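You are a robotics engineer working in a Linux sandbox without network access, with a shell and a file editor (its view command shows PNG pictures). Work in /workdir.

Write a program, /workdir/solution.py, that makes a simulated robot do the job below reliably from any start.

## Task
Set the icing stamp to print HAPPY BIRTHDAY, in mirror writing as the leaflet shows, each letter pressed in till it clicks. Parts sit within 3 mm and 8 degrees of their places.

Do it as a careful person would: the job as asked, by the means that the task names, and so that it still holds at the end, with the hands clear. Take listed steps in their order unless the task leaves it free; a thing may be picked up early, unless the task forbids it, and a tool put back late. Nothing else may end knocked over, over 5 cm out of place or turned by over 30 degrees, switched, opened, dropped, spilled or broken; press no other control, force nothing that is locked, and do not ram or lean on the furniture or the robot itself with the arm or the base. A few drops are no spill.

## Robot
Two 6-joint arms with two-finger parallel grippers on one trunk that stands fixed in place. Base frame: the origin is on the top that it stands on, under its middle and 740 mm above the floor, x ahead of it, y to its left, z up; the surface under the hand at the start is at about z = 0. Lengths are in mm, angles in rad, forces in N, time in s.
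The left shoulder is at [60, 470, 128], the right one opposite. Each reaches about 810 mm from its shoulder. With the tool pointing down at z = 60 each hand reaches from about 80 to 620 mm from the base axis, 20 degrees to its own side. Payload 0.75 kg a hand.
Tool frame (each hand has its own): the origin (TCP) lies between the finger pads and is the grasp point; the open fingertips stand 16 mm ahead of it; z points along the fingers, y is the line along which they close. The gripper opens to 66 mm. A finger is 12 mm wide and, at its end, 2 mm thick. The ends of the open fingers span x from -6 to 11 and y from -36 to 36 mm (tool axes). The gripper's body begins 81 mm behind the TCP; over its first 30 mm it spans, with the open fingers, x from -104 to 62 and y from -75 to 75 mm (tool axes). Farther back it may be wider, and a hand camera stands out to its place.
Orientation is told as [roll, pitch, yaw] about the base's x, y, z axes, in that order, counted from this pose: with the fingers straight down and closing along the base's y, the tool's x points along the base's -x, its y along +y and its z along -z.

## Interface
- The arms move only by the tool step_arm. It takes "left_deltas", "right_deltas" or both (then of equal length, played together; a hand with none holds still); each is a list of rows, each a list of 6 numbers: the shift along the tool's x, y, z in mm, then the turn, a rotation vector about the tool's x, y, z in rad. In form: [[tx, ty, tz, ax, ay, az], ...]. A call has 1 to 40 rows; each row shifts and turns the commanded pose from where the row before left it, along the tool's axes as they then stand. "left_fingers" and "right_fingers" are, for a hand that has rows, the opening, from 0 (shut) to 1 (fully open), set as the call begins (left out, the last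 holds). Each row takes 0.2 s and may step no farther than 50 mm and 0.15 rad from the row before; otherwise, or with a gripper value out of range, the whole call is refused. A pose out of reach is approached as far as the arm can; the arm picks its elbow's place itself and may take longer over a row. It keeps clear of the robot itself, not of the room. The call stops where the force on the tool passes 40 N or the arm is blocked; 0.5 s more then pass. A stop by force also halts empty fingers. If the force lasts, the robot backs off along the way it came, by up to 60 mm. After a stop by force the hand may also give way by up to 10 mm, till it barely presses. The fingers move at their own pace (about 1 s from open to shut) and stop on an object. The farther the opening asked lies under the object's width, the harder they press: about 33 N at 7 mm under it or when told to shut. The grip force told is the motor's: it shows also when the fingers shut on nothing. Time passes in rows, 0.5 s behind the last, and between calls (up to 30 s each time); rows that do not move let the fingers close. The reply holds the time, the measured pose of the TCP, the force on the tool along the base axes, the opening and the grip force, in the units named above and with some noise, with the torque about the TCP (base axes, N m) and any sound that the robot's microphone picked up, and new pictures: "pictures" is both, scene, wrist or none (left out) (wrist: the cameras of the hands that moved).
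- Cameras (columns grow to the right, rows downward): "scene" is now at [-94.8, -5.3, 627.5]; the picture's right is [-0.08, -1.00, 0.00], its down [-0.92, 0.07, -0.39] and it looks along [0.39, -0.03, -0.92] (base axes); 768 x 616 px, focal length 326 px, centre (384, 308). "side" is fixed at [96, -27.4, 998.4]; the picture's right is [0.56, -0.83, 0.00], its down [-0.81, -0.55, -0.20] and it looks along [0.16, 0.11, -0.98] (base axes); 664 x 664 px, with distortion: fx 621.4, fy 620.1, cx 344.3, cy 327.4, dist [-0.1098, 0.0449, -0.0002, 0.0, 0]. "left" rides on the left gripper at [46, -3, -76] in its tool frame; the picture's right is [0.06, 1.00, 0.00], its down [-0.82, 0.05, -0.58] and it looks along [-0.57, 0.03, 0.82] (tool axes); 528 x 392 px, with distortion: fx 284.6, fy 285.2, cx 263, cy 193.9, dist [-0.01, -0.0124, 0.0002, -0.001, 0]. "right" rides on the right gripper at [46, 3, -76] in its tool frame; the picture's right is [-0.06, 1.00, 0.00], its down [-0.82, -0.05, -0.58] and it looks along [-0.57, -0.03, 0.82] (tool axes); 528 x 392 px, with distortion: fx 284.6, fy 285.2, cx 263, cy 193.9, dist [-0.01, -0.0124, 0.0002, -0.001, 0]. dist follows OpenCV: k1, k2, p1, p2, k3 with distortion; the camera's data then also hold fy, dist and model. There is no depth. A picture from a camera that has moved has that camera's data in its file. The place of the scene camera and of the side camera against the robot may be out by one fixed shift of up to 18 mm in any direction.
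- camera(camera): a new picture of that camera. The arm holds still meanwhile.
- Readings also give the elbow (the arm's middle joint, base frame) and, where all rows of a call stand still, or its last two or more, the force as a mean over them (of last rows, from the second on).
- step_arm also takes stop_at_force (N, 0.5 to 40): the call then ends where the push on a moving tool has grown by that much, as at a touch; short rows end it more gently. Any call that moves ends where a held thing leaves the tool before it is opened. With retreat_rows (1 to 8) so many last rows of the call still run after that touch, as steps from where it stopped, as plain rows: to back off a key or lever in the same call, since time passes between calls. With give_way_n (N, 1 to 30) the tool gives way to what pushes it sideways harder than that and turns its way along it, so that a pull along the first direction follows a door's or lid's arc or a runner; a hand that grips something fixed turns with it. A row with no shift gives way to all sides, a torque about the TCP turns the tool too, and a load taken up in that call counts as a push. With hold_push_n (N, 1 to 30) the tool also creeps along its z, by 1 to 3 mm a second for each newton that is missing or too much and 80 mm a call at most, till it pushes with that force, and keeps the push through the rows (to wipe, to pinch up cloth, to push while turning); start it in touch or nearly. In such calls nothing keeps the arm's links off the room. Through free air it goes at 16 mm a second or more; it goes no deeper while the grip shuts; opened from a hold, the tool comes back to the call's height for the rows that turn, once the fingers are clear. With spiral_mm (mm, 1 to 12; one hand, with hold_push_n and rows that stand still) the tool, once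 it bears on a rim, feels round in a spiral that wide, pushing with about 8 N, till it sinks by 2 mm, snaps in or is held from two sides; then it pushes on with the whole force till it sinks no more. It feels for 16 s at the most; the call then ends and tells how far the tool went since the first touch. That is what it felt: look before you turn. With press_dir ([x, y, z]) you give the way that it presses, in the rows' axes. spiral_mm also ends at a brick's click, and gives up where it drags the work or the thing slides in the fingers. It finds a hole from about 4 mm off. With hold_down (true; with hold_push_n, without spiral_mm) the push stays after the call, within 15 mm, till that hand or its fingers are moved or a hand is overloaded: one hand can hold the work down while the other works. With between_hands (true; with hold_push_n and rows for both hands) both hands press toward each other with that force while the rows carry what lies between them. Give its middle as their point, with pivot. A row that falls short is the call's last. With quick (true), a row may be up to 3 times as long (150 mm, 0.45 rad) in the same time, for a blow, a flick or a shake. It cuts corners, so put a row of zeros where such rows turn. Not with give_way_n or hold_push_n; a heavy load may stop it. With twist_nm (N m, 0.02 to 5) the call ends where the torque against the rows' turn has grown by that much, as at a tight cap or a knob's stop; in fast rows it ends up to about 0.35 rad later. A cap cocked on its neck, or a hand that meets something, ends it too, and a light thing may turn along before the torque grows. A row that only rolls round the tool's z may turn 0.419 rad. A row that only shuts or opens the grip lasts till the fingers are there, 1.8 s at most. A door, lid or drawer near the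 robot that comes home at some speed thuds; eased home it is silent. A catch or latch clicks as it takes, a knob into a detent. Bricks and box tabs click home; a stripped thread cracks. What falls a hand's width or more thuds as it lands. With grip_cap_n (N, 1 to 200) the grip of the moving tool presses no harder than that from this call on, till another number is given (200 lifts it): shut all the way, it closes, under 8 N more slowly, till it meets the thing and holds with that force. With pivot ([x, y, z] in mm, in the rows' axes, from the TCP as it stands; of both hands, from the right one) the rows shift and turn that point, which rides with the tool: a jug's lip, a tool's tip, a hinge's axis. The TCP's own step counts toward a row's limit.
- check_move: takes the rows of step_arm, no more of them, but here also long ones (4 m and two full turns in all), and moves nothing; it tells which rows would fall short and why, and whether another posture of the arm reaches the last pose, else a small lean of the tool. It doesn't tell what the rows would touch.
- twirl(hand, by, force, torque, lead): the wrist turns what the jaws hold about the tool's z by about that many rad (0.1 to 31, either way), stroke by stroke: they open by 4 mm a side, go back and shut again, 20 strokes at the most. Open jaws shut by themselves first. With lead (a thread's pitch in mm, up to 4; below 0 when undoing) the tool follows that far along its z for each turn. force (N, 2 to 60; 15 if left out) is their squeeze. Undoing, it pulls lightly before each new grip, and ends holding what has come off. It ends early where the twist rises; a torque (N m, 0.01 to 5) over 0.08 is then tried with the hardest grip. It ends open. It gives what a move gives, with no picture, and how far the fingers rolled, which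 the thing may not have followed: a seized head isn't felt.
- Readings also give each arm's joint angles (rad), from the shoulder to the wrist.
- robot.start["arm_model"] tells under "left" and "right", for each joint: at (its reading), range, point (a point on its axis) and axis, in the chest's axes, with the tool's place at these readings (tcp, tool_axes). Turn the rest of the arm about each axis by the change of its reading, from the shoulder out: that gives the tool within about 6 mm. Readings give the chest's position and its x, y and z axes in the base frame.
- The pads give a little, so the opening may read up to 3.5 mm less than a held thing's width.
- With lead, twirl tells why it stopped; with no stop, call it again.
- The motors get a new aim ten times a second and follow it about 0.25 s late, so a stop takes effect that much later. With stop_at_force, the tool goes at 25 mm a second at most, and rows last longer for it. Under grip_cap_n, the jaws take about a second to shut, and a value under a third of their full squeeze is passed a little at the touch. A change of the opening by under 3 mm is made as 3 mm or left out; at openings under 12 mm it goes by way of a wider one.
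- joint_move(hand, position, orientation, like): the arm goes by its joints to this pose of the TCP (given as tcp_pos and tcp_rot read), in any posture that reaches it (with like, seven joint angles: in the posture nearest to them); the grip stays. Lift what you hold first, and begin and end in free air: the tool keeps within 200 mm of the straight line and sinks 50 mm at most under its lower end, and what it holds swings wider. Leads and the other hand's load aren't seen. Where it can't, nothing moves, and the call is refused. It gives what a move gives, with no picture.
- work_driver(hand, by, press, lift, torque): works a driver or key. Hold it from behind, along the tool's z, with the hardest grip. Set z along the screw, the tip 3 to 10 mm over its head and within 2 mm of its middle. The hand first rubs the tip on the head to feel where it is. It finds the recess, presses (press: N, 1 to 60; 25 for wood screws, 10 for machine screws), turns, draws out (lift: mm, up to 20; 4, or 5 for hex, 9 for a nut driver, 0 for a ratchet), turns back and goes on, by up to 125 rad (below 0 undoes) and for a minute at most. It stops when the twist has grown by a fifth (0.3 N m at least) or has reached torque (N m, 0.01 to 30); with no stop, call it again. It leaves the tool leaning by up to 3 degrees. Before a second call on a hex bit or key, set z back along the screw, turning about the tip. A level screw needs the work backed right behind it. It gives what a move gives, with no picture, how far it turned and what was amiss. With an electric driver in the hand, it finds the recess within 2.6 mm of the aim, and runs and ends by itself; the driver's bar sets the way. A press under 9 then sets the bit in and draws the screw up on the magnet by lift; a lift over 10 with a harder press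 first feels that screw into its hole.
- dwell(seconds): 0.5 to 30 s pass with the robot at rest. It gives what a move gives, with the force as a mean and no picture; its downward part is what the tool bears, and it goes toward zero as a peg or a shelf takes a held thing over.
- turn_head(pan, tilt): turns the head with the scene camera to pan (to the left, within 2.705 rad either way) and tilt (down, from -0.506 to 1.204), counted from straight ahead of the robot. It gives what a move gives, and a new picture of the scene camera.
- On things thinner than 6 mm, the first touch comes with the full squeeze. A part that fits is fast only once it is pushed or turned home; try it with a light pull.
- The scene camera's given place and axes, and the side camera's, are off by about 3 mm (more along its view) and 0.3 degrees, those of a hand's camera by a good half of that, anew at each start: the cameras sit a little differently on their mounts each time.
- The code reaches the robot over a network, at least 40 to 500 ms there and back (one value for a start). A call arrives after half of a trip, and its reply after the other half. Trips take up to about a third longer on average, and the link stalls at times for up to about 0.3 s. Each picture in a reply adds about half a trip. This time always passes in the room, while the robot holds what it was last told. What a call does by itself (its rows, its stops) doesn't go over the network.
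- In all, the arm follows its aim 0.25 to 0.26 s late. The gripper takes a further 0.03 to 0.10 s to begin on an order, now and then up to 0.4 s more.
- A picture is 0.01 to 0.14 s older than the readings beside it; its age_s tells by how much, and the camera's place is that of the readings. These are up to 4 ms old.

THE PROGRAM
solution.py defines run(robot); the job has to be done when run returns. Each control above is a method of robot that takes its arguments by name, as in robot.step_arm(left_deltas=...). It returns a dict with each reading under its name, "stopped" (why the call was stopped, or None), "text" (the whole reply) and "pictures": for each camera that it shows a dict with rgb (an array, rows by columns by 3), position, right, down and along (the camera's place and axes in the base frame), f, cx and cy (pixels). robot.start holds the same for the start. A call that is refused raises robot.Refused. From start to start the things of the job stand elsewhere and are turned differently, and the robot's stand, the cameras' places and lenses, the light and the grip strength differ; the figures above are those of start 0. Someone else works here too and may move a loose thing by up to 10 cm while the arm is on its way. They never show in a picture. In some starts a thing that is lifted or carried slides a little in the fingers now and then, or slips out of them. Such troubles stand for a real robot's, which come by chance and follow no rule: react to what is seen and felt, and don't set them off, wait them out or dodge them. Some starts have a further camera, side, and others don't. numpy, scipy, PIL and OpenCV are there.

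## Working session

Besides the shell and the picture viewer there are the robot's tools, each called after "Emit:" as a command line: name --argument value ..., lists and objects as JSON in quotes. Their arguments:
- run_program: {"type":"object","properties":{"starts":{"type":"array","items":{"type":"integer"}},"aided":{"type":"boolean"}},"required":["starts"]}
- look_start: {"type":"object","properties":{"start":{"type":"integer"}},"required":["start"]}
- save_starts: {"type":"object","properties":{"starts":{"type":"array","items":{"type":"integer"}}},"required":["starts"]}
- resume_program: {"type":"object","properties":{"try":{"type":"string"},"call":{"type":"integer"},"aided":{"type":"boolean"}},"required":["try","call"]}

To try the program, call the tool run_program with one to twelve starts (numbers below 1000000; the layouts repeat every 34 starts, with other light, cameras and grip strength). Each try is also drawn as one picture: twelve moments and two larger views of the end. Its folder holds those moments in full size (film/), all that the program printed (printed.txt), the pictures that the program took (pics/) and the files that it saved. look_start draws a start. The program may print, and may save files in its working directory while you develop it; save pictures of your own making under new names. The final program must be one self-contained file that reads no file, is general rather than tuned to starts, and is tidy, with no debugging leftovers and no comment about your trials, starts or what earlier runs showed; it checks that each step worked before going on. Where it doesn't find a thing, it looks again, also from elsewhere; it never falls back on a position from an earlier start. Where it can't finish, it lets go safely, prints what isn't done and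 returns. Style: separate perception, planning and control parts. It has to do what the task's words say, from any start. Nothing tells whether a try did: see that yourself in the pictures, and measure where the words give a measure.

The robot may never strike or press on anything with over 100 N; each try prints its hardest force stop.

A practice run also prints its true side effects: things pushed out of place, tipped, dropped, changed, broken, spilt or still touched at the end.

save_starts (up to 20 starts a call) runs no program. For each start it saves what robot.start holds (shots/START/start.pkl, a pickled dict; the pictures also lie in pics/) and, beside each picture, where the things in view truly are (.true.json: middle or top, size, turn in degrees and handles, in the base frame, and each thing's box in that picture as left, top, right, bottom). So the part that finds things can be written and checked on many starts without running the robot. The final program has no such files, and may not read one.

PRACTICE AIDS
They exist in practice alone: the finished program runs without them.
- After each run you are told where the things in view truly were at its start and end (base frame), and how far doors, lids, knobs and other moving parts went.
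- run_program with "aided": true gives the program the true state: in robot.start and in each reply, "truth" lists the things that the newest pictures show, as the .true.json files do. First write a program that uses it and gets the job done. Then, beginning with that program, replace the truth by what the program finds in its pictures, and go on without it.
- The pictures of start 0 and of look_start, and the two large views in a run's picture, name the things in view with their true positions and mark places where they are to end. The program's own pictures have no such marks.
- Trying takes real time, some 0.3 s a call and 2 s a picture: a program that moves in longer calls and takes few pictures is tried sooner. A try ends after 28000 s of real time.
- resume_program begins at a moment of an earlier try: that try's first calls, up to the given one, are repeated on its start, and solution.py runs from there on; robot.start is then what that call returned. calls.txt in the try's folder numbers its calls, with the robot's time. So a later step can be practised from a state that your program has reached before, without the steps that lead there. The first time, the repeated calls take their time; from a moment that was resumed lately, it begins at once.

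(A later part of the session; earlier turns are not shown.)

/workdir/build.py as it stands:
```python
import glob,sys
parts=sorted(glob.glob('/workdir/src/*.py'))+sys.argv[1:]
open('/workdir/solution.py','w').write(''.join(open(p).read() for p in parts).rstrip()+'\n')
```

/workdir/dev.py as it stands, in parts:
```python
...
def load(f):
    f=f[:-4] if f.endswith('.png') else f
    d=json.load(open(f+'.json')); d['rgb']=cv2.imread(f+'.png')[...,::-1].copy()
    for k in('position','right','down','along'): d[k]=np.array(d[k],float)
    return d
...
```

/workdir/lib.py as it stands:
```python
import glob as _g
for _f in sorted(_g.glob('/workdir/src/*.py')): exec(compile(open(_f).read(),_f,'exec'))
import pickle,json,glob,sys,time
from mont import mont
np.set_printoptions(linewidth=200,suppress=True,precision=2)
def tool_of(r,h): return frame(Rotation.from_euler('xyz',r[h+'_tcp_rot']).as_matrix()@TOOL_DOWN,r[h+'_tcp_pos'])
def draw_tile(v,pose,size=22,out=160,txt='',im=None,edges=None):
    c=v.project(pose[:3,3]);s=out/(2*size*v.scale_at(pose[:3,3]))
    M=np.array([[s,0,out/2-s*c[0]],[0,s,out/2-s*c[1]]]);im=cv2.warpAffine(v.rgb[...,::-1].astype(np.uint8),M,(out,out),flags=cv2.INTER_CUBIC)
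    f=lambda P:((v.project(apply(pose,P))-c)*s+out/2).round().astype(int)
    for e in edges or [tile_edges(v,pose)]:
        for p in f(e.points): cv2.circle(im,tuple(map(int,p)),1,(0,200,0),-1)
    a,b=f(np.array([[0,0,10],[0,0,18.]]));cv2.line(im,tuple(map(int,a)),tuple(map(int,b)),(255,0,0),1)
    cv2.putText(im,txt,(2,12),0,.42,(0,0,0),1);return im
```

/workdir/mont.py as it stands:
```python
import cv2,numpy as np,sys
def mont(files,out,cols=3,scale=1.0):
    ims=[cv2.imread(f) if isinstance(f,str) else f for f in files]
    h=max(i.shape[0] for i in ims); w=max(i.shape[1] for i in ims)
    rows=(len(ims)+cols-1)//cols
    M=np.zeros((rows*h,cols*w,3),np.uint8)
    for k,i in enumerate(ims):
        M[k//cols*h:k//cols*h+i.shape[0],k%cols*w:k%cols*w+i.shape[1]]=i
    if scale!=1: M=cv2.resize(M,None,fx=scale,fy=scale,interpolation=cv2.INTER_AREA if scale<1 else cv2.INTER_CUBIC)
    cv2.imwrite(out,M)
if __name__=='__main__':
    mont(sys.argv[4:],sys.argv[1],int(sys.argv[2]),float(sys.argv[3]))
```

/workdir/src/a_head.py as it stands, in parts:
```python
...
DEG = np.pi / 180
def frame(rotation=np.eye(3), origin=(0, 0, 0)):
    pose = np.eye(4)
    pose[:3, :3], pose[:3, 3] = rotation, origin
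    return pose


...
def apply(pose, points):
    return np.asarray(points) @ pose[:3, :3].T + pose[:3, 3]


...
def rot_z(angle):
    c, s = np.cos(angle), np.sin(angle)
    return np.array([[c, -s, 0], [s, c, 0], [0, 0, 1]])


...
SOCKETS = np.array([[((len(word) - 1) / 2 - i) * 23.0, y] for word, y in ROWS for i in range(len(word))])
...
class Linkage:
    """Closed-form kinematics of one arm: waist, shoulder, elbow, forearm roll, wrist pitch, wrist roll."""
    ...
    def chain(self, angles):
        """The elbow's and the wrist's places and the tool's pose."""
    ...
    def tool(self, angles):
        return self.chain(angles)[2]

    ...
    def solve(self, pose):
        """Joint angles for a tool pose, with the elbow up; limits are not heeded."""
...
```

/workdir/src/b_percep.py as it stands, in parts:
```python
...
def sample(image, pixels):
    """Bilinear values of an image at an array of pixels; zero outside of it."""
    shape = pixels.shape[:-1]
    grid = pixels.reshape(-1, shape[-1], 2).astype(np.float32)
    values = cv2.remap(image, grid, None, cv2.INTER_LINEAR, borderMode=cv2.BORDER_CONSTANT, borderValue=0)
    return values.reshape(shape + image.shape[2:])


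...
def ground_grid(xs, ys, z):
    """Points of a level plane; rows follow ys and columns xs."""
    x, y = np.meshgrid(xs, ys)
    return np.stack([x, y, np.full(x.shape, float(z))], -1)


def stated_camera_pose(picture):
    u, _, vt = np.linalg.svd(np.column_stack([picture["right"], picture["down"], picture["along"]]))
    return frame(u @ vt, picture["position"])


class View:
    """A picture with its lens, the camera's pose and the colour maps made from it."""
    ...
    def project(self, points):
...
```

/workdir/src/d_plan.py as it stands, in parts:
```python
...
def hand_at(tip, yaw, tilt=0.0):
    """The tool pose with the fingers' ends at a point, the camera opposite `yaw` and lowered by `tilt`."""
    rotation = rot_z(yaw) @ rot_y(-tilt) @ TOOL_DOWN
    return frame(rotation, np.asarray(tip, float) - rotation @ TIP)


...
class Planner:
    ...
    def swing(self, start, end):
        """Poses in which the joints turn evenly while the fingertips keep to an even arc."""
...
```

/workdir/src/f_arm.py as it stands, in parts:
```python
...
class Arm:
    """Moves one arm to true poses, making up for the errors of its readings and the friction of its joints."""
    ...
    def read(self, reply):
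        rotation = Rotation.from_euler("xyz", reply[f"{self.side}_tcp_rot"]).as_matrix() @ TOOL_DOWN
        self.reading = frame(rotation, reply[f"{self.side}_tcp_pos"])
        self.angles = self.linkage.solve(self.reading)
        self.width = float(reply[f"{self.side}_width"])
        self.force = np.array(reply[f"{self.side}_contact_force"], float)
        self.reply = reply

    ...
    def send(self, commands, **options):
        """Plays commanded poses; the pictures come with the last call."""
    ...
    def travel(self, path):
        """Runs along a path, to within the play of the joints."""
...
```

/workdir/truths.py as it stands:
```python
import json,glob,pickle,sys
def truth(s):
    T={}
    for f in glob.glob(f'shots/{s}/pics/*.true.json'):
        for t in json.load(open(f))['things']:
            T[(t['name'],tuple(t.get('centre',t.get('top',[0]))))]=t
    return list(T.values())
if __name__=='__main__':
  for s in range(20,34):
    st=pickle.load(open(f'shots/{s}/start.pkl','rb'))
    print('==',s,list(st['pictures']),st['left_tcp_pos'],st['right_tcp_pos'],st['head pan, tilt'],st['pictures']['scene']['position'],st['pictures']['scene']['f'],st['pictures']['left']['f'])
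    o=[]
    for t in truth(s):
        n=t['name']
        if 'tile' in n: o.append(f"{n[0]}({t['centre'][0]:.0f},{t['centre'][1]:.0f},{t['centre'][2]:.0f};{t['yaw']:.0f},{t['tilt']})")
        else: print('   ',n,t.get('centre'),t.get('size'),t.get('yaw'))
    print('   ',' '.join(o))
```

```bash
cd /workdir && tail -4 runs/007_start10/calls.txt | cut -c1-300; head -16 runs/007_start10/printed.txt; ls runs/007_start10/film; python - <<'EOF'
exec(open('lib.py').read())
LOG,STEPS=pickle.load(open('runs/007_start10/log.pkl','rb'))
print(LOG[-1]['reply']['text'][:1500])
for a,b,l,c,l2,m in STEPS[:45]: print(((a-b)*1e3).round().astype(int),'->',((a-c)*1e3).round().astype(int),'lag',(l2*1e3).round().astype(int),m[3:].round(1))
EOF
```

```text
115 230.2 s step_arm
116 233.2 s step_arm
117 234.0 s step_arm
118 238.5 s step_arm
fingers [ 0.39 -1.75  0.54] 60
0 192 208 [  0.93   2.33  -2.36 -12.21  -3.35  -2.38] [ 0.8  -1.15  0.97  1.32 -1.63 -1.99]
1 199 240 [-0.14  0.2   0.24 -1.83 10.98  8.4 ] [ 0.48  1.21 -1.68  1.07 -1.61 -2.14]
2 176 244 [ 0.24 -0.47  0.1   1.53 -0.37  0.28] [ 0.18  1.11 -1.49  0.99 -1.54 -2.4 ]
3 162 220 [ 0.15  0.42 -0.3   0.83 -1.87  1.4 ] [ 0.21  0.83 -1.04  1.14 -1.78 -2.52]
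4 182 245 [-0.4   0.8  -0.33 -0.41 -2.02 -0.22] [ 0.53  0.72 -0.92  1.1  -1.87 -2.21]
5 167 228 [-1.14  1.4   0.23  1.21  1.33 -1.63] [ 0.26  0.48 -0.7   1.03 -1.97 -2.45]
6 227 250 [-0.22  0.39 -0.16 -0.31 -0.15  0.41] [ 0.26  0.44 -0.64  1.03 -2.04 -2.47]
7 209 257 [0.23 0.52 0.29 1.41 1.2  0.35] [ 0.07  0.38 -0.55  1.05 -2.14 -2.67]
8 186 256 [ 0.11  0.33 -0.17  1.1   0.06 -0.4 ] [ 0.11  0.24 -0.4   1.04 -2.18 -2.64]
9 173 260 [-0.11  1.27  0.16  0.28  0.67 -1.73] [-0.02  0.07 -0.23  1.03 -2.27 -2.77]
stamp [263.85 164.34   0.  ] -91.49159420326389 [255.0, 163.0, 17.0] -92.0
[(454.0, np.float64(-520.0), np.float64(-360.0)), (454.0, np.float64(-318.0), np.float64(-250.0)), (454.0, np.float64(-58.0), np.float64(370.0))] 16
-- Y [131.87 -65.93] (array([131.15, -63.73,  13.  ]), array([ 0.79,  0.61, -0.04]), 0.71, True) [121.0, -65.0, 8.0]
no tilt
-- Y [99.24  7.34] (array([97.45,  8.13,  8.43]), array([ 0.72,  0.7 , -0.01]), 0.7, True) [89.0, 8.0, 8.0]
00_0s.png
01_15s.png
02_28s.png
03_48s.png
04_68s.png
05_94s.png
06_106s.png
07_128s.png
08_155s.png
09_190s.png
10_213s.png
11_239s.png
time: 234.0
left_tcp_pos: [385.3, 247.3, 61.5]
left_tcp_rot: [-0.038, 0.004, -1.611]
left_contact_force: [7.7, -6.7, -0.9]
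left_mean force: [8.19, -6.45, -1.15]
left_wrist_torque: [0.12, 0.01, 0.06]
left_width: 35.9
left_grasp_force: 0.1
left_joint angles: [0.592, 0.265, 0.0, 1.794, 0.017, 1.117, -1.028]
left_elbow: [173.0, 394.0, 401.9]
right_tcp_pos: [292.6, -419.3, 335.9]
right_tcp_rot: [-0.005, -0.007, 0.201]
right_contact_force: [-0.6, 0.5, 0.4]
right_mean force: [0.07, -0.12, -0.15]
right_wrist_torque: [0.01, 0.0, -0.01]
right_width: 66.0
right_grasp_force: 0.1
right_joint angles: [0.218, -0.342, 0.0, 1.555, -0.005, 1.922, 0.014]
right_elbow: [17.1, -480.1, 431.1]
left joints allow a turn about the tool's z of: [1.92, -4.014]
chest position: [-0.1, -0.2, 128.1]
chest axes: [[1.0, 0.0, 0.0], [0.0, 1.0, 0.0], [0.0, 0.0, 1.0]]
head pan, tilt: [0.4, 1.051]
[  2  20  14 -21  -1  13] -> [-1  4 -4  0 12 -2] lag [  4   2  11 -25   2  16] [ 2.4 -0.2  0. ]
[-1  4 -4  0 12 -2] -> [-1 -2  6  6 -3 11] lag [ -8   0  -7 -19   1   4] [ 0.6 -2.1  1.8]
[-1 -2  6  6 -3 11] -> [  1   7   1 -11   1   0] lag [ -9 -20  13 -20  -1  15] [0.4 0.3 2. ]
[  1   7   1 -11   1   0] -> [-3  0 -3  4  0 -4] lag [  1   0  10 -20  -2  12] [ 0.7  0.6 -0.4]
[-18  34  -4 -29 -27  27] -> [ 1  4 -1 -3  2 -1] lag [ -8   4  -7 -23   0  14] [-0.1 -0.   1. ]
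[ 1  4 -1 -3  2 -1] -> [ 0 -5  4  5 -3 -6] lag [  1  -1  -2 -18   0   9] [-0.2 -1.1 -0.4]
[ 0 -5  4  5 -3 -6] -> [-2  2  0 -9  1 -1] lag [ -1 -17  10 -23  -2   3] [1.7 0.7 0.1]
[-2  2  0 -9  1 -1] -> [-2  2  0 -1 -3  6] lag [-10   0   9 -28  -6   9] [0.3 0.3 0.9]
[-2  2  0 -1 -3  6] -> [ 4  2 -3  6  5 -3] lag [ -8   5   7 -21   3  11] [-1.2 -0.5  0.5]
[ 4  2 -3  6  5 -3] -> [ 2 -4  2  2 -2  4] lag [  3   3  -5 -21   4   9] [-1.1 -0.4 -0.9]
[-11  31   0 -31 -24  39] -> [-1 -3  3  3 -2  3] lag [ -9   0  -2 -25  -1  18] [ 0.3 -0.7 -0.3]
[-13  34  17   4 -40   7] -> [ 5  1  0 -2  1 -1] lag [ -4   0  10 -14  -3  10] [-2.1 -0.1  0.1]
[ 5  1  0 -2  1 -1] -> [ 2 -5  1  0 -5 -1] lag [  5  -5  11 -18  -4   1] [-1.6  1.  -1.5]
[ 2 -5  1  0 -5 -1] -> [ 0 -3 -1  1  7  0] lag [  5 -21   9 -16   1   0] [ 0.5 -0.9 -2. ]
[ 0 -3 -1  1  7  0] -> [-1 -4 -3 -2 -6  4] lag [  4 -25   7 -16  -3   3] [-0.1  2.7 -2.1]
[-1 -4 -3 -2 -6  4] -> [ 0  0  4 -2  0  3] lag [ -3 -27   0 -22  -6  13] [ 0.7 -1.1  0.8]
[ 0  0  4 -2  0  3] -> [ 0  2  2  9  2 -6] lag [ -3 -25  11 -15  -4   6] [-0.9 -2.1  2.2]
[ -6  15  14   4 -22   4] -> [ 0  3 -2 -2  8  3] lag [ -3  -2   9 -13   3  10] [ 0.8 -1.1  0. ]
[ 0  3 -2 -2  8  3] -> [  0  -3  -2   1 -12  -2] lag [ -3  -6  -2 -16  -6   9] [-1.7  2.9 -1. ]
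[-11  18  -6 -13  13 -10] -> [-6 -3 -6 -7  2 11] lag [-24   6  -7 -30   8   0] [ 1.3  2.4 -1.8]
[-6 -3 -6 -7  2 11] -> [  3  12  -2  20  -7 -17] lag [-21   0 -12 -10   1 -11] [-0.   2.2  1.3]
[  3  12  -2  20  -7 -17] -> [ -2  -2  -2 -10   6   8] lag [-13   5 -13 -17   4  -8] [-0.2 -0.4 -0.6]
[  11   98  -37   30   25 -101] -> [ 3 -2  3 -3 -3  2] lag [-10   3 -12 -20   4  -7] [-0.2 -1.6  0.9]
[ 3 -2  3 -3 -3  2] -> [ 2 -4 -8  5 -4  1] lag [ -8  -7   5 -19  -3   0] [ 0.3  4.2 -2.6]
[ 2 -4 -8  5 -4  1] -> [ 2  4  2  2  0 -4] lag [ -6  -5 -10 -12  -5  -5] [-0.6 -1.1  1.1]
[ 2  4  2  2  0 -4] -> [-10   2   0   0   5  -2] lag [-14   6   5 -12   0  -9] [1.5 0.4 0.2]
[-10   2   0   0   5  -2] -> [ 4  0 -2  1 -7  5] lag [-17   6   3 -11  -3  -4] [0.2 1.  0.2]
[ 4  0 -2  1 -7  5] -> [ 4 -6  1 -2 -2  2] lag [ -9  -1 -10 -14  -8   4] [-0.7 -0.3 -1. ]
[  32   68    4  117  -22 -120] -> [-1 -5  1 -4  3 -1] lag [ -8   1   6 -16  -4  -5] [-0.4 -0.3 -1.2]
[-1 -5  1 -4  3 -1] -> [-2 -6  0 -4 -6 13] lag [-10 -11   5 -25  -7   8] [ 1.5  0.6 -0.5]
[ 24  55  12  44 -55 -56] -> [ 1  4 -5  3  5 -4] lag [ -6   9   0 -11  -2  -8] [-0.9  1.  -0.6]
[ 1  4 -5  3  5 -4] -> [ 0 -7 -1  1 -5 -2] lag [ -7   2 -11  -9  -4 -10] [ 0.6  2.1 -1.3]
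[ 0 -7 -1  1 -5 -2] -> [ 1  7  0 -3  2  3] lag [ -6  -2 -11 -12  -5  -7] [-0.3 -1.5  1.7]
[ 1  7  0 -3  2  3] -> [ 1 -1  2  8 -5  4] lag [ -6   3  -9 -16  -7   7] [-0.6  1.1 -0.1]
[ 1 -1  2  8 -5  4] -> [ 1 -1  1  1  1 -4] lag [ -6   3   2 -11  -9   5] [-0.5 -0.5 -0.1]
[ 14  30  11  29 -33 -34] -> [ 1  5 -3 -3  7 -2] lag [ -5   8   1 -14  -2  -9] [-0.7 -0.8  0.2]
[ 1  5 -3 -3  7 -2] -> [ 0 -1 -2  3 -1 -3] lag [ -5   7 -13 -15   0 -11] [ 0.   1.5 -0.8]
[ 7  7 18 -1  6 13] -> [ 3 -1  1  2  3 -3] lag [ 8  3 15 -8 -1  8] [ 0.4 -0.9 -0.1]
[-15  50 -16 -15  -6  40] -> [ 2  0 -6  4  5  0] lag [-3  3 -5 -3 -2  8] [-1.3 -0.2 -1.2]
[ 2  0 -6  4  5  0] -> [-2 -3  4 -4 -3 -3] lag [ 7  0 -1 -3 -2  5] [ 0.7  0.3 -0.1]
[-18  37   7 -44 -31  40] -> [-2 -2  1  1 -4 -3] lag [-4  1 16 -7 -9  5] [-0.3  0.  -0.1]
[  0  25  38   6 -43 -25] -> [ 1  4 -5 -4  3  4] lag [-5  2 11 -7 -4 -9] [0.2 0.5 0.7]
[  5  13  14  -2 -24  -4] -> [ 0  2 -1  3  3 -1] lag [  6   4  10  -8  -1 -10] [-0.3 -0.5 -0. ]
```

View /workdir/runs/007_start10/film.png

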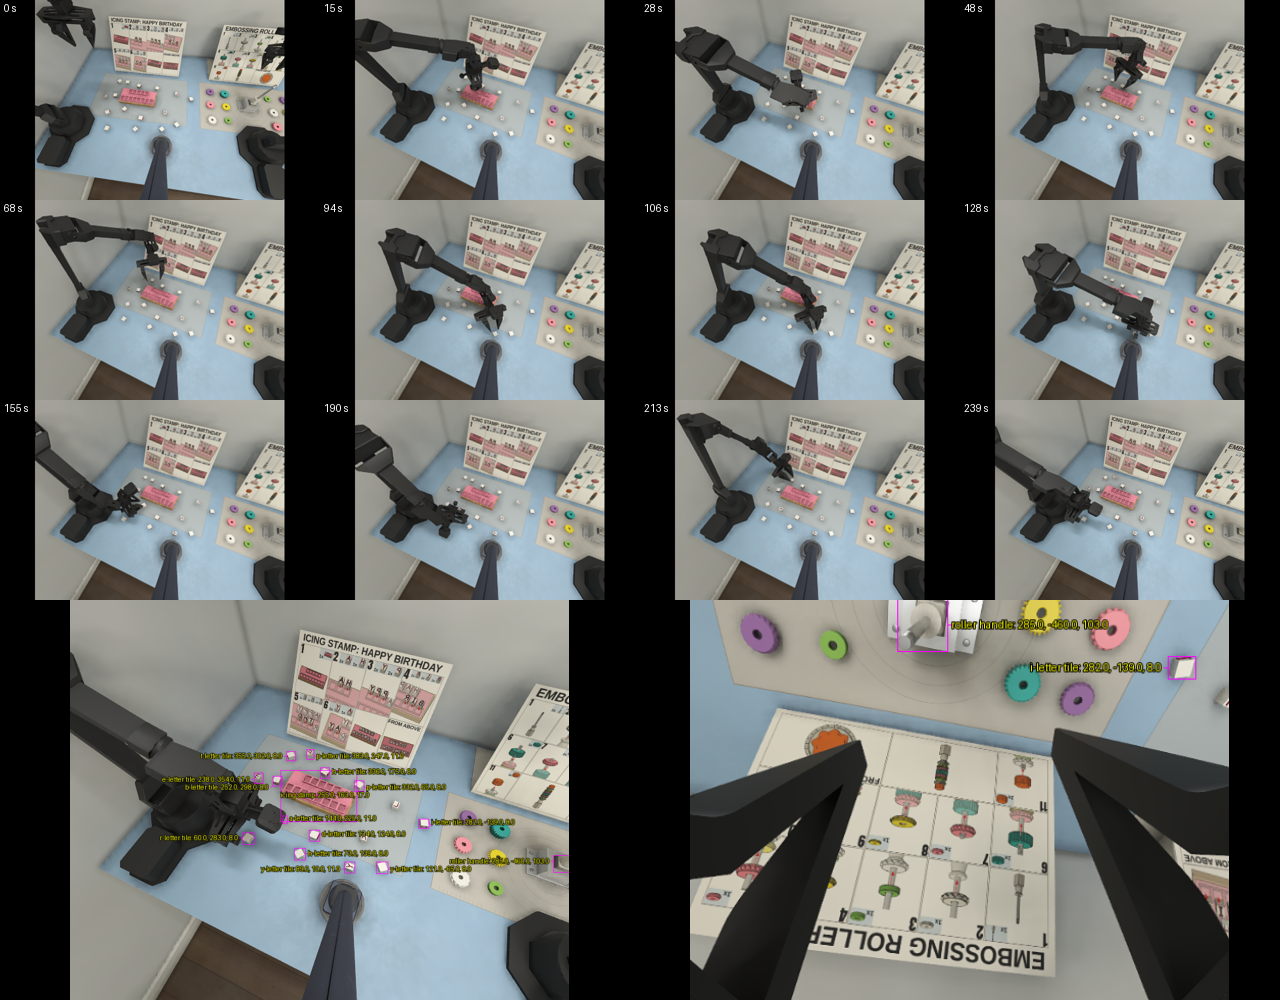

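```bash
cd /workdir && cat > e2.py <<'EOF'
import pickle
def run(robot):
    L=Arm(robot,'left');K=L.linkage;out=[]
    def cmd(qs,tag):
        L.send([K.tool(q) for q in qs]);out.append((tag,qs[-1],L.angles,np.array(L.reply['left_joint angles']),L.force))
    for P in (hand_at((290,170,90),-1.5),):
        q=K.solve(P);L.travel(L.planner.swing(L.pose,P));d=np.array([1,1,-1,1,-1,1.])
        cmd([q-.05*d],'init');cmd([q],'init')
        for k in range(1,14): cmd([q+.0015*k*d],'up')
        q1=q+.0015*13*d
        for k in range(3):
            r=robot.dwell(seconds=3);L.read(r);out.append(('dwell',q1,L.angles,0,L.force))
        for k in range(1,24): cmd([q1-.002*k*d],'down')
        for k in range(5): cmd([q-.05*d]*2+[q-.025*d,q,q],'rep')
        for k in range(5): cmd([q-.05*d]*2+[q-f*d for f in (.035,.02,.012,.006,.003,0,0)],'slow')
        for k in range(5): cmd([q+.05*d]*2+[q+f*d for f in (.035,.02,.012,.006,.003,0,0)],'slowrev')
        for k in range(5): cmd([q+a*.04*d*(-1)**(i+k) for i,a in enumerate(np.repeat(np.linspace(1,0.05,14),1))]+[q],'dither')
    pickle.dump((q,out),open('log.pkl','wb'))
EOF
python build.py e2.py; python - <<'EOF'
exec(open('lib.py').read())
K=Linkage('left')
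for h in(62,80,130,220,320):print(h,K.chain(K.solve(hand_at((60,283,h),-1.57)))[0])
EOF
```

```text
62 [ 60.   539.99 425.74]
80 [ 60.   550.69 423.02]
130 [ 60.   570.46 416.89]
220 [ 60.   578.21 414.07]
320 [ 60.   556.34 421.41]
```

Emit:
run_program --starts '[10,13]'

```text
start 10: the program ran to its end; ended at 99 s after 62 calls; force stops 0; side effects: none; picture: runs/008_start10/film.png
truly, at the start (base frame, mm): icing stamp middle [255.0, 163.0, 17.0], turned -92.0 degrees; h-letter tile middle [336.0, 175.0, 8.0], turned 77.0 degrees; a-letter tile middle [173.0, 223.0, 8.0], turned -125.0 degrees; p-letter tile middle [332.0, 65.0, 8.0], turned -26.0 degrees; p-letter tile middle [354.0, 252.0, 8.0], turned -10.0 degrees; y-letter tile middle [121.0, -65.0, 8.0], turned -117.0 degrees; b-letter tile middle [252.0, 298.0, 8.0], turned -178.0 degrees; i-letter tile middle [282.0, -139.0, 8.0], turned 18.0 degrees; r-letter tile middle [60.0, 283.0, 8.0], turned -36.0 degrees; t-letter tile middle [355.0, 302.0, 8.0], turned -22.0 degrees; h-letter tile middle [73.0, 139.0, 8.0], turned 142.0 degrees; d-letter tile middle [134.0, 124.0, 8.0], turned -92.0 degrees; a-letter tile middle [144.0, 308.0, 8.0], turned 39.0 degrees; y-letter tile middle [89.0, 8.0, 8.0], turned -110.0 degrees; leaflet middle [539.0, -460.0, 133.0], turned -90.0 degrees; roller handle middle [285.0, -460.0, 103.0], turned -90.0 degrees
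truly, at the end (base frame, mm): icing stamp middle [255.0, 163.0, 17.0], turned -92.0 degrees; h-letter tile middle [336.0, 175.0, 8.0], turned 77.0 degrees; a-letter tile middle [173.0, 223.0, 8.0], turned -125.0 degrees; p-letter tile middle [332.0, 65.0, 8.0], turned -26.0 degrees; p-letter tile middle [354.0, 252.0, 8.0], turned -10.0 degrees; y-letter tile middle [121.0, -65.0, 8.0], turned -117.0 degrees; b-letter tile middle [252.0, 298.0, 8.0], turned -178.0 degrees; i-letter tile middle [282.0, -139.0, 8.0], turned 18.0 degrees; r-letter tile middle [60.0, 283.0, 8.0], turned -36.0 degrees; t-letter tile middle [355.0, 302.0, 8.0], turned -22.0 degrees; h-letter tile middle [73.0, 139.0, 8.0], turned 142.0 degrees; d-letter tile middle [134.0, 124.0, 8.0], turned -92.0 degrees; a-letter tile middle [144.0, 308.0, 8.0], turned 39.0 degrees; y-letter tile middle [89.0, 8.0, 8.0], turned -110.0 degrees; leaflet middle [539.0, -460.0, 133.0], turned -90.0 degrees; roller handle middle [285.0, -460.0, 103.0], turned -90.0 degrees

start 13: the program ran to its end; ended at 101 s after 62 calls; force stops 0; side effects: none; picture: runs/008_start13/film.png
truly, at the start (base frame, mm): icing stamp middle [297.0, 84.0, 17.0], turned -178.0 degrees; h-letter tile middle [422.0, 458.0, 8.0], turned -140.0 degrees; a-letter tile middle [253.0, 342.0, 8.0], turned 135.0 degrees; p-letter tile middle [486.0, -134.0, 8.0], turned 106.0 degrees; p-letter tile middle [336.0, 299.0, 8.0], turned -101.0 degrees; y-letter tile middle [163.0, -53.0, 8.0], turned -55.0 degrees; b-letter tile middle [335.0, 239.0, 8.0], turned 72.0 degrees; i-letter tile middle [384.0, -167.0, 8.0], turned 166.0 degrees; r-letter tile middle [489.0, 305.0, 8.0], turned -45.0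 degrees; t-letter tile middle [246.0, 458.0, 8.0], turned -124.0 degrees; h-letter tile middle [226.0, -108.0, 8.0], turned -64.0 degrees; d-letter tile middle [293.0, 406.0, 8.0], turned -151.0 degrees; a-letter tile middle [430.0, 214.0, 8.0], turned 69.0 degrees; y-letter tile middle [480.0, -43.0, 8.0], turned 49.0 degrees; roller handle middle [385.0, -460.0, 103.0], turned -90.0 degrees; zigzag ring middle [356.0, -588.0, 5.0], turned 90.0 degrees
truly, at the end (base frame, mm): icing stamp middle [297.0, 84.0, 17.0], turned -178.0 degrees; h-letter tile middle [422.0, 458.0, 8.0], turned -140.0 degrees; a-letter tile middle [253.0, 342.0, 8.0], turned 135.0 degrees; p-letter tile middle [486.0, -134.0, 8.0], turned 106.0 degrees; p-letter tile middle [336.0, 299.0, 8.0], turned -101.0 degrees; y-letter tile middle [163.0, -53.0, 8.0], turned -55.0 degrees; b-letter tile middle [335.0, 239.0, 8.0], turned 72.0 degrees; i-letter tile middle [384.0, -167.0, 8.0], turned 166.0 degrees; r-letter tile middle [489.0, 305.0, 8.0], turned -45.0 degrees; t-letter tile middle [246.0, 458.0, 8.0], turned -124.0 degrees; h-letter tile middle [226.0, -108.0, 8.0], turned -64.0 degrees; d-letter tile middle [293.0, 406.0, 8.0], turned -151.0 degrees; a-letter tile middle [430.0, 214.0, 8.0], turned 69.0 degrees; y-letter tile middle [480.0, -43.0, 8.0], turned 49.0 degrees; roller handle middle [385.0, -460.0, 103.0], turned -90.0 degrees; v-letter tile middle [277.0, 0.0, 11.0], turned 93.0 degrees
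```

```bash
cd /workdir && python - <<'EOF'
exec(open('lib.py').read())
A=[pickle.load(open(f'runs/008_start{s}/log.pkl','rb')) for s in(10,13)]
d=np.array([1,1,-1,1,-1,1.])
for (t,c,a,r,f),(t2,c2,a2,r2,f2) in zip(A[0][1],A[1][1]):
    q=A[0][0];F=lambda v:' '.join(f'{x:4.0f}' for x in v)
    print(f'{t:7s}{((c-q)*d*1e3)[0]:5.1f} |',F((a-q)*d*1e3),'|',F((a2-q)*d*1e3))
EOF
```

```text
init   -50.0 |  -45  -36  -43  -42  -53  -41 |  -48  -37  -46  -43  -44  -47
init     0.0 |    2   -5  -13    1   -6    1 |   -5   -4   -4    3   -9   -7
up       1.5 |    2   -2  -11    3   -3   -0 |   -6    2    3    4   -7   -9
up       3.0 |    3    1   -9    3   -3    1 |   -5    4    4    3   -6   -3
up       4.5 |    4    2   -6    2   -3    2 |   -2    5    6   10   -0   -1
up       6.0 |    4    3   -4    5    2    1 |   -2    6    6   11    1   -2
up       7.5 |    6    9    2   10    2    8 |   -0    5    4   11    4   -1
up       9.0 |    9    9    2   10    2   11 |    2    7    6   11    4    1
up      10.5 |    9    9    1   12    7   11 |    4   10    7   11    4    3
up      12.0 |    9    9    2   12    9   11 |    6   13   11   16   10    6
up      13.5 |   10   13    6   17    9   10 |    5   12   10   19   14    4
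up      15.0 |   12   16    8   18    8   10 |    7   15   10   18   13    4
up      16.5 |   14   19   10   18    9   11 |   11   17   10   19   15    9
up      18.0 |   15   20   12   17   12   13 |   13   19   14   18   14   11
up      19.5 |   18   19   11   17   16   14 |   12   21   16   25   20   10
dwell   19.5 |   19   21   14   18   16   15 |   12   21   16   26   23   10
dwell   19.5 |   20   22   16   17   16   17 |   14   22   18   25   22   11
dwell   19.5 |   20   22   18   19   16   16 |   14   22   18   25   22   11
down    17.5 |   20   22   17   19   17   16 |   14   22   18   21   17   14
down    15.5 |   20   23   18   19   17   16 |   14   22   18   21   17   14
down    13.5 |   20   22   17   19   17   16 |   14   22   16   22   18   14
down    11.5 |   18   22   12   18   16   16 |   13   22   14   18   13   13
down     9.5 |   15   20   10   19    9   12 |   14   22   15   16   11   14
down     7.5 |   12   20    9   19   10   10 |   12   20    7   18   13   13
down     5.5 |   11   19    7    8    8    7 |   11   21    6   12   11   13
down     3.5 |   11   18    6    6    7    8 |   10   17    3   12   10   11
down     1.5 |    8   18    5    5    2    7 |    8   16    2    8   -1    2
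down    -0.5 |    7   16    3    5    2    6 |    6   15    2    8   -2    0
down    -2.5 |    4   12   -1    5    2    3 |    1   13    2    9   -2   -6
down    -4.5 |   -1    8   -5    5    2   -2 |   -1   11   -0    5   -3   -8
down    -6.5 |   -1    8   -6   -1  -10   -1 |   -1    7   -6    4   -1   -8
down    -8.5 |   -1    7   -7   -3   -8   -1 |   -4    5   -9    2   -1   -8
down   -10.5 |   -5    7   -5   -3   -9   -3 |   -6    2  -11   -3   -3  -11
down   -12.5 |   -7    2   -9   -3   -7   -5 |   -7   -1  -13   -2   -3  -11
down   -14.5 |  -12    2   -9   -2  -12  -17 |  -10   -0  -12   -6  -15  -13
down   -16.5 |  -12    0  -12  -10  -21  -17 |  -11   -4  -15   -6  -12  -15
down   -18.5 |  -15    1  -11  -10  -22  -19 |  -12   -3  -16  -12  -15  -15
down   -20.5 |  -16   -2  -12  -11  -23  -18 |  -14   -7  -19  -12  -14  -16
down   -22.5 |  -16  -10  -20  -14  -23  -19 |  -17   -8  -20  -15  -22  -17
down   -24.5 |  -18  -14  -22  -15  -22  -19 |  -21  -10  -20  -16  -24  -22
down   -26.5 |  -20  -14  -23  -21  -32  -21 |  -24  -13  -23  -16  -23  -25
rep      0.0 |   -4   -3  -10    4   -5   -2 |   -6   -5   -9    5   -3   -9
rep      0.0 |   -3   -1   -5   -2  -10   -4 |  -10   -2  -11    6    1  -13
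rep      0.0 |   -5    0  -10    2   -3   -5 |   -8   -3   -8    3   -4   -8
rep      0.0 |   -4    2   -4    1   -7   -5 |   -5   -2   -5    3   -5   -8
rep      0.0 |    1   -0  -15   -2    2    3 |  -11   -5  -13    4    2  -13
slow     0.0 |   -8   -1  -12    3    2  -10 |   -9   -2   -9    4   -2  -10
slow     0.0 |   -6    0  -11    2   -2   -4 |   -8   -4   -7    2   -6  -12
slow     0.0 |   -4   -1   -8    1   -3   -6 |  -10   -4   -8    6    2  -11
slow     0.0 |   -8   -1  -10    4    4   -6 |   -7   -3   -9    2   -1  -10
slow     0.0 |   -7   -0   -9    3   -1  -12 |   -6   -2   -9   -0   -2  -10
slowrev  0.0 |    5   19    7    2   -3    4 |    2   15    3    6    4   -2
slowrev  0.0 |    5   18    5    7    4    3 |    3   17    5   10    1    0
slowrev  0.0 |    4   16    5    6   -2    1 |    4   16    4    8    5    0
slowrev  0.0 |    7   17    5    5   -1    6 |    7   16    7    5    2    4
slowrev  0.0 |    6   17    7    6    2    3 |    5   19   11    7   -2    4
dither   0.0 |    1    9    0    1    1    3 |   -0   10    2    5   -3   -3
dither   0.0 |    5   11    2    5   -2    2 |    4    9   -4    3    4    4
dither   0.0 |    7    7   -3    3   -2    5 |    1   13   -1    3    1   -2
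dither   0.0 |    2   10   -3    3    0    2 |    4   13    9    6   -9   -1
dither   0.0 |    2   10   -4    1    0    3 |    3    7    2    7   -2    3
```

```bash
cd /workdir && cat > t11.py <<'EOF'
exec(open('lib.py').read())
ims=[]
for s in(10,13):
    LOG,STEPS=pickle.load(open(f'runs/007_start{s}/log.pkl','rb'))
    for e in LOG:
        if e['tag'] in('tilt','held','down','up'):
            v=View(e['reply']['pictures'][e['side']],e['pose']@e['mount'])
            P=e.get('sight')
            if e['tag']=='held':P=held=e['pose']@P;rel=e['sight']
            if e['tag']=='down':P=e['pose']@rel
            ims.append(draw_tile(v,P,txt=e['tag']+e['name'],out=200,size=24))
mont(ims,'v/a.png',8)
EOF
rm -f v/a.png; python t11.py
```

```text
(no output)
```

View /workdir/v/a.png

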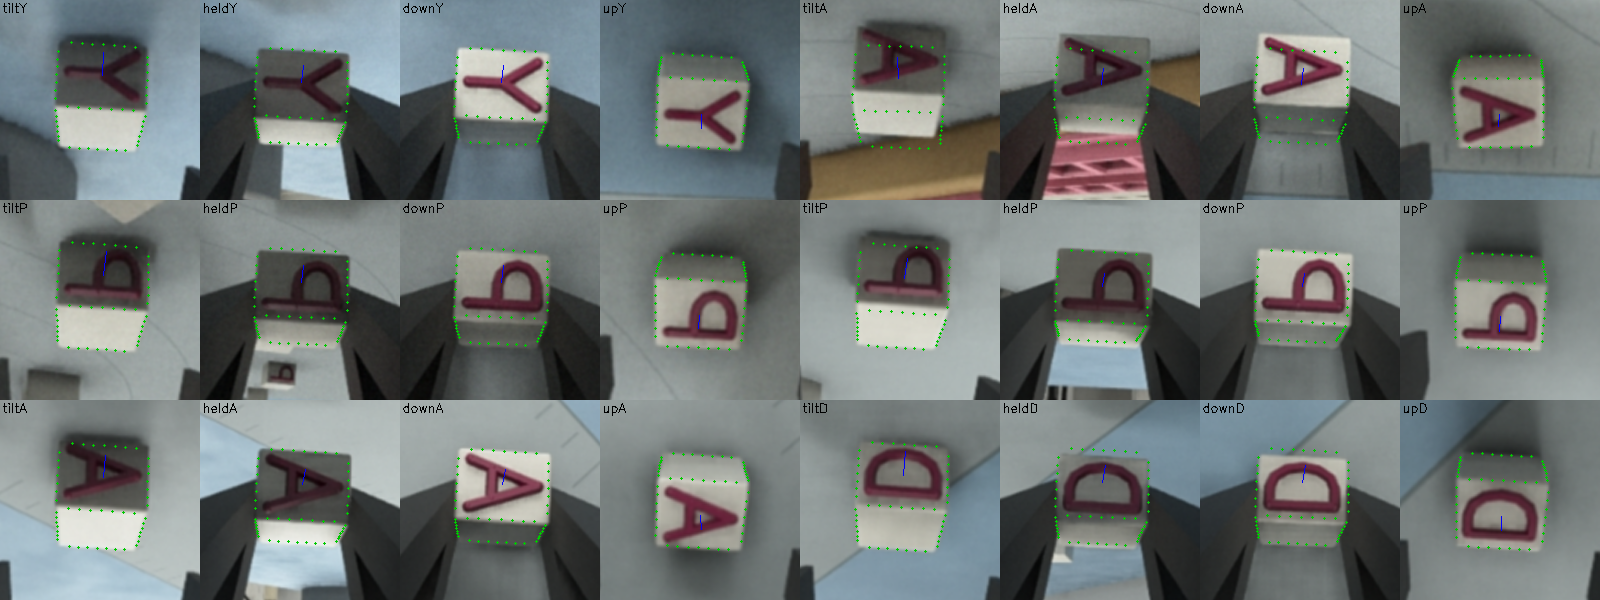

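```bash
cd /workdir && cat > t12.py <<'EOF'
exec(open('lib.py').read())
ims=[]
for s in(10,13):
    LOG,STEPS=pickle.load(open(f'runs/007_start{s}/log.pkl','rb'))
    for e in LOG:
        if e['tag'] in('up',):
            v=View(e['reply']['pictures'][e['side']],e['pose']@e['mount']);P=e['sight']
            g=ground_grid(np.arange(-10,10,1/14),np.arange(12,-12,-1/14),11.2)
            im=sample(v.rgb,v.project(apply(P,g)))[...,::-1].astype(np.uint8).copy()
            for x in range(-8,9,2):
                for y in range(-10,11,2): cv2.circle(im,(140+14*x,168-14*y),1 if x and y else 2,(0,255,0),-1)
            ims.append(im)
mont(ims,'v/a.png',6)
EOF
rm -f v/a.png; python t12.py
```

```text
(no output)
```

View /workdir/v/a.png

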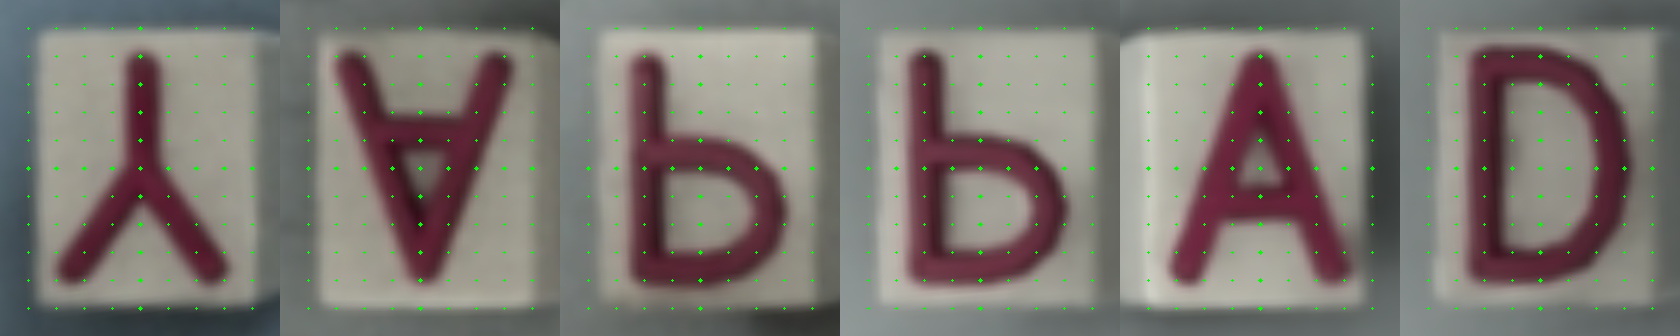

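```bash
cd /workdir && cat > t13.py <<'EOF'
exec(open('lib.py').read())
ims=[]
for s in (0,1,4,10,13,17,22,31):
    st=pickle.load(open(f'shots/{s}/start.pkl','rb'))
    p=st['pictures']['scene'];v=View(p,stated_camera_pose(p))
    xs,ys=np.arange(100,-700,-2.5),np.arange(900,400,-2.5)
    g=ground_grid(xs,ys,-740).transpose(1,0,2)
    im=sample(v.rgb,v.project(g))[...,::-1].astype(np.uint8).copy();cv2.putText(im,str(s),(5,20),0,.6,(0,0,255),2)
    for y in(600,650,700): im[::6,int((900-y)/2.5)]=(0,255,0)
    ims.append(im)
mont(ims,'v/a.png',8)
from truths import truth
for s in range(34):
    t=[t for t in truth(s) if t['name']=='icing stamp'][0];S=frame(rot_z(t['yaw']*DEG),[*t['centre'][:2],0])
    P=apply(S,np.c_[SOCKETS,np.zeros(13)]);r=np.hypot(P[:,0]-60,P[:,1]-470);print(s,int(r.min()),int(r.max()),int(P[:,0].max()),end=' | ')
EOF
rm -f v/a.png; python t13.py
```

```text
0 332 462 339 | 1 273 386 297 | 2 330 438 360 | 3 243 320 220 | 4 369 468 390 | 5 360 474 387 | 6 334 449 346 | 7 339 443 331 | 8 270 399 278 | 9 271 432 342 | 10 284 421 280 | 11 306 433 336 | 12 250 387 199 | 13 396 497 376 | 14 358 418 321 | 15 176 307 253 | 16 330 450 343 | 17 317 405 223 | 18 362 485 382 | 19 203 364 206 | 20 342 466 344 | 21 380 511 428 | 22 269 393 291 | 23 292 410 381 | 24 313 411 372 | 25 327 453 347 | 26 425 526 427 | 27 363 439 395 | 28 341 469 369 | 29 338 428 314 | 30 313 445 324 | 31 326 449 332 | 32 332 462 339 | 33 370 494 480 | 
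```

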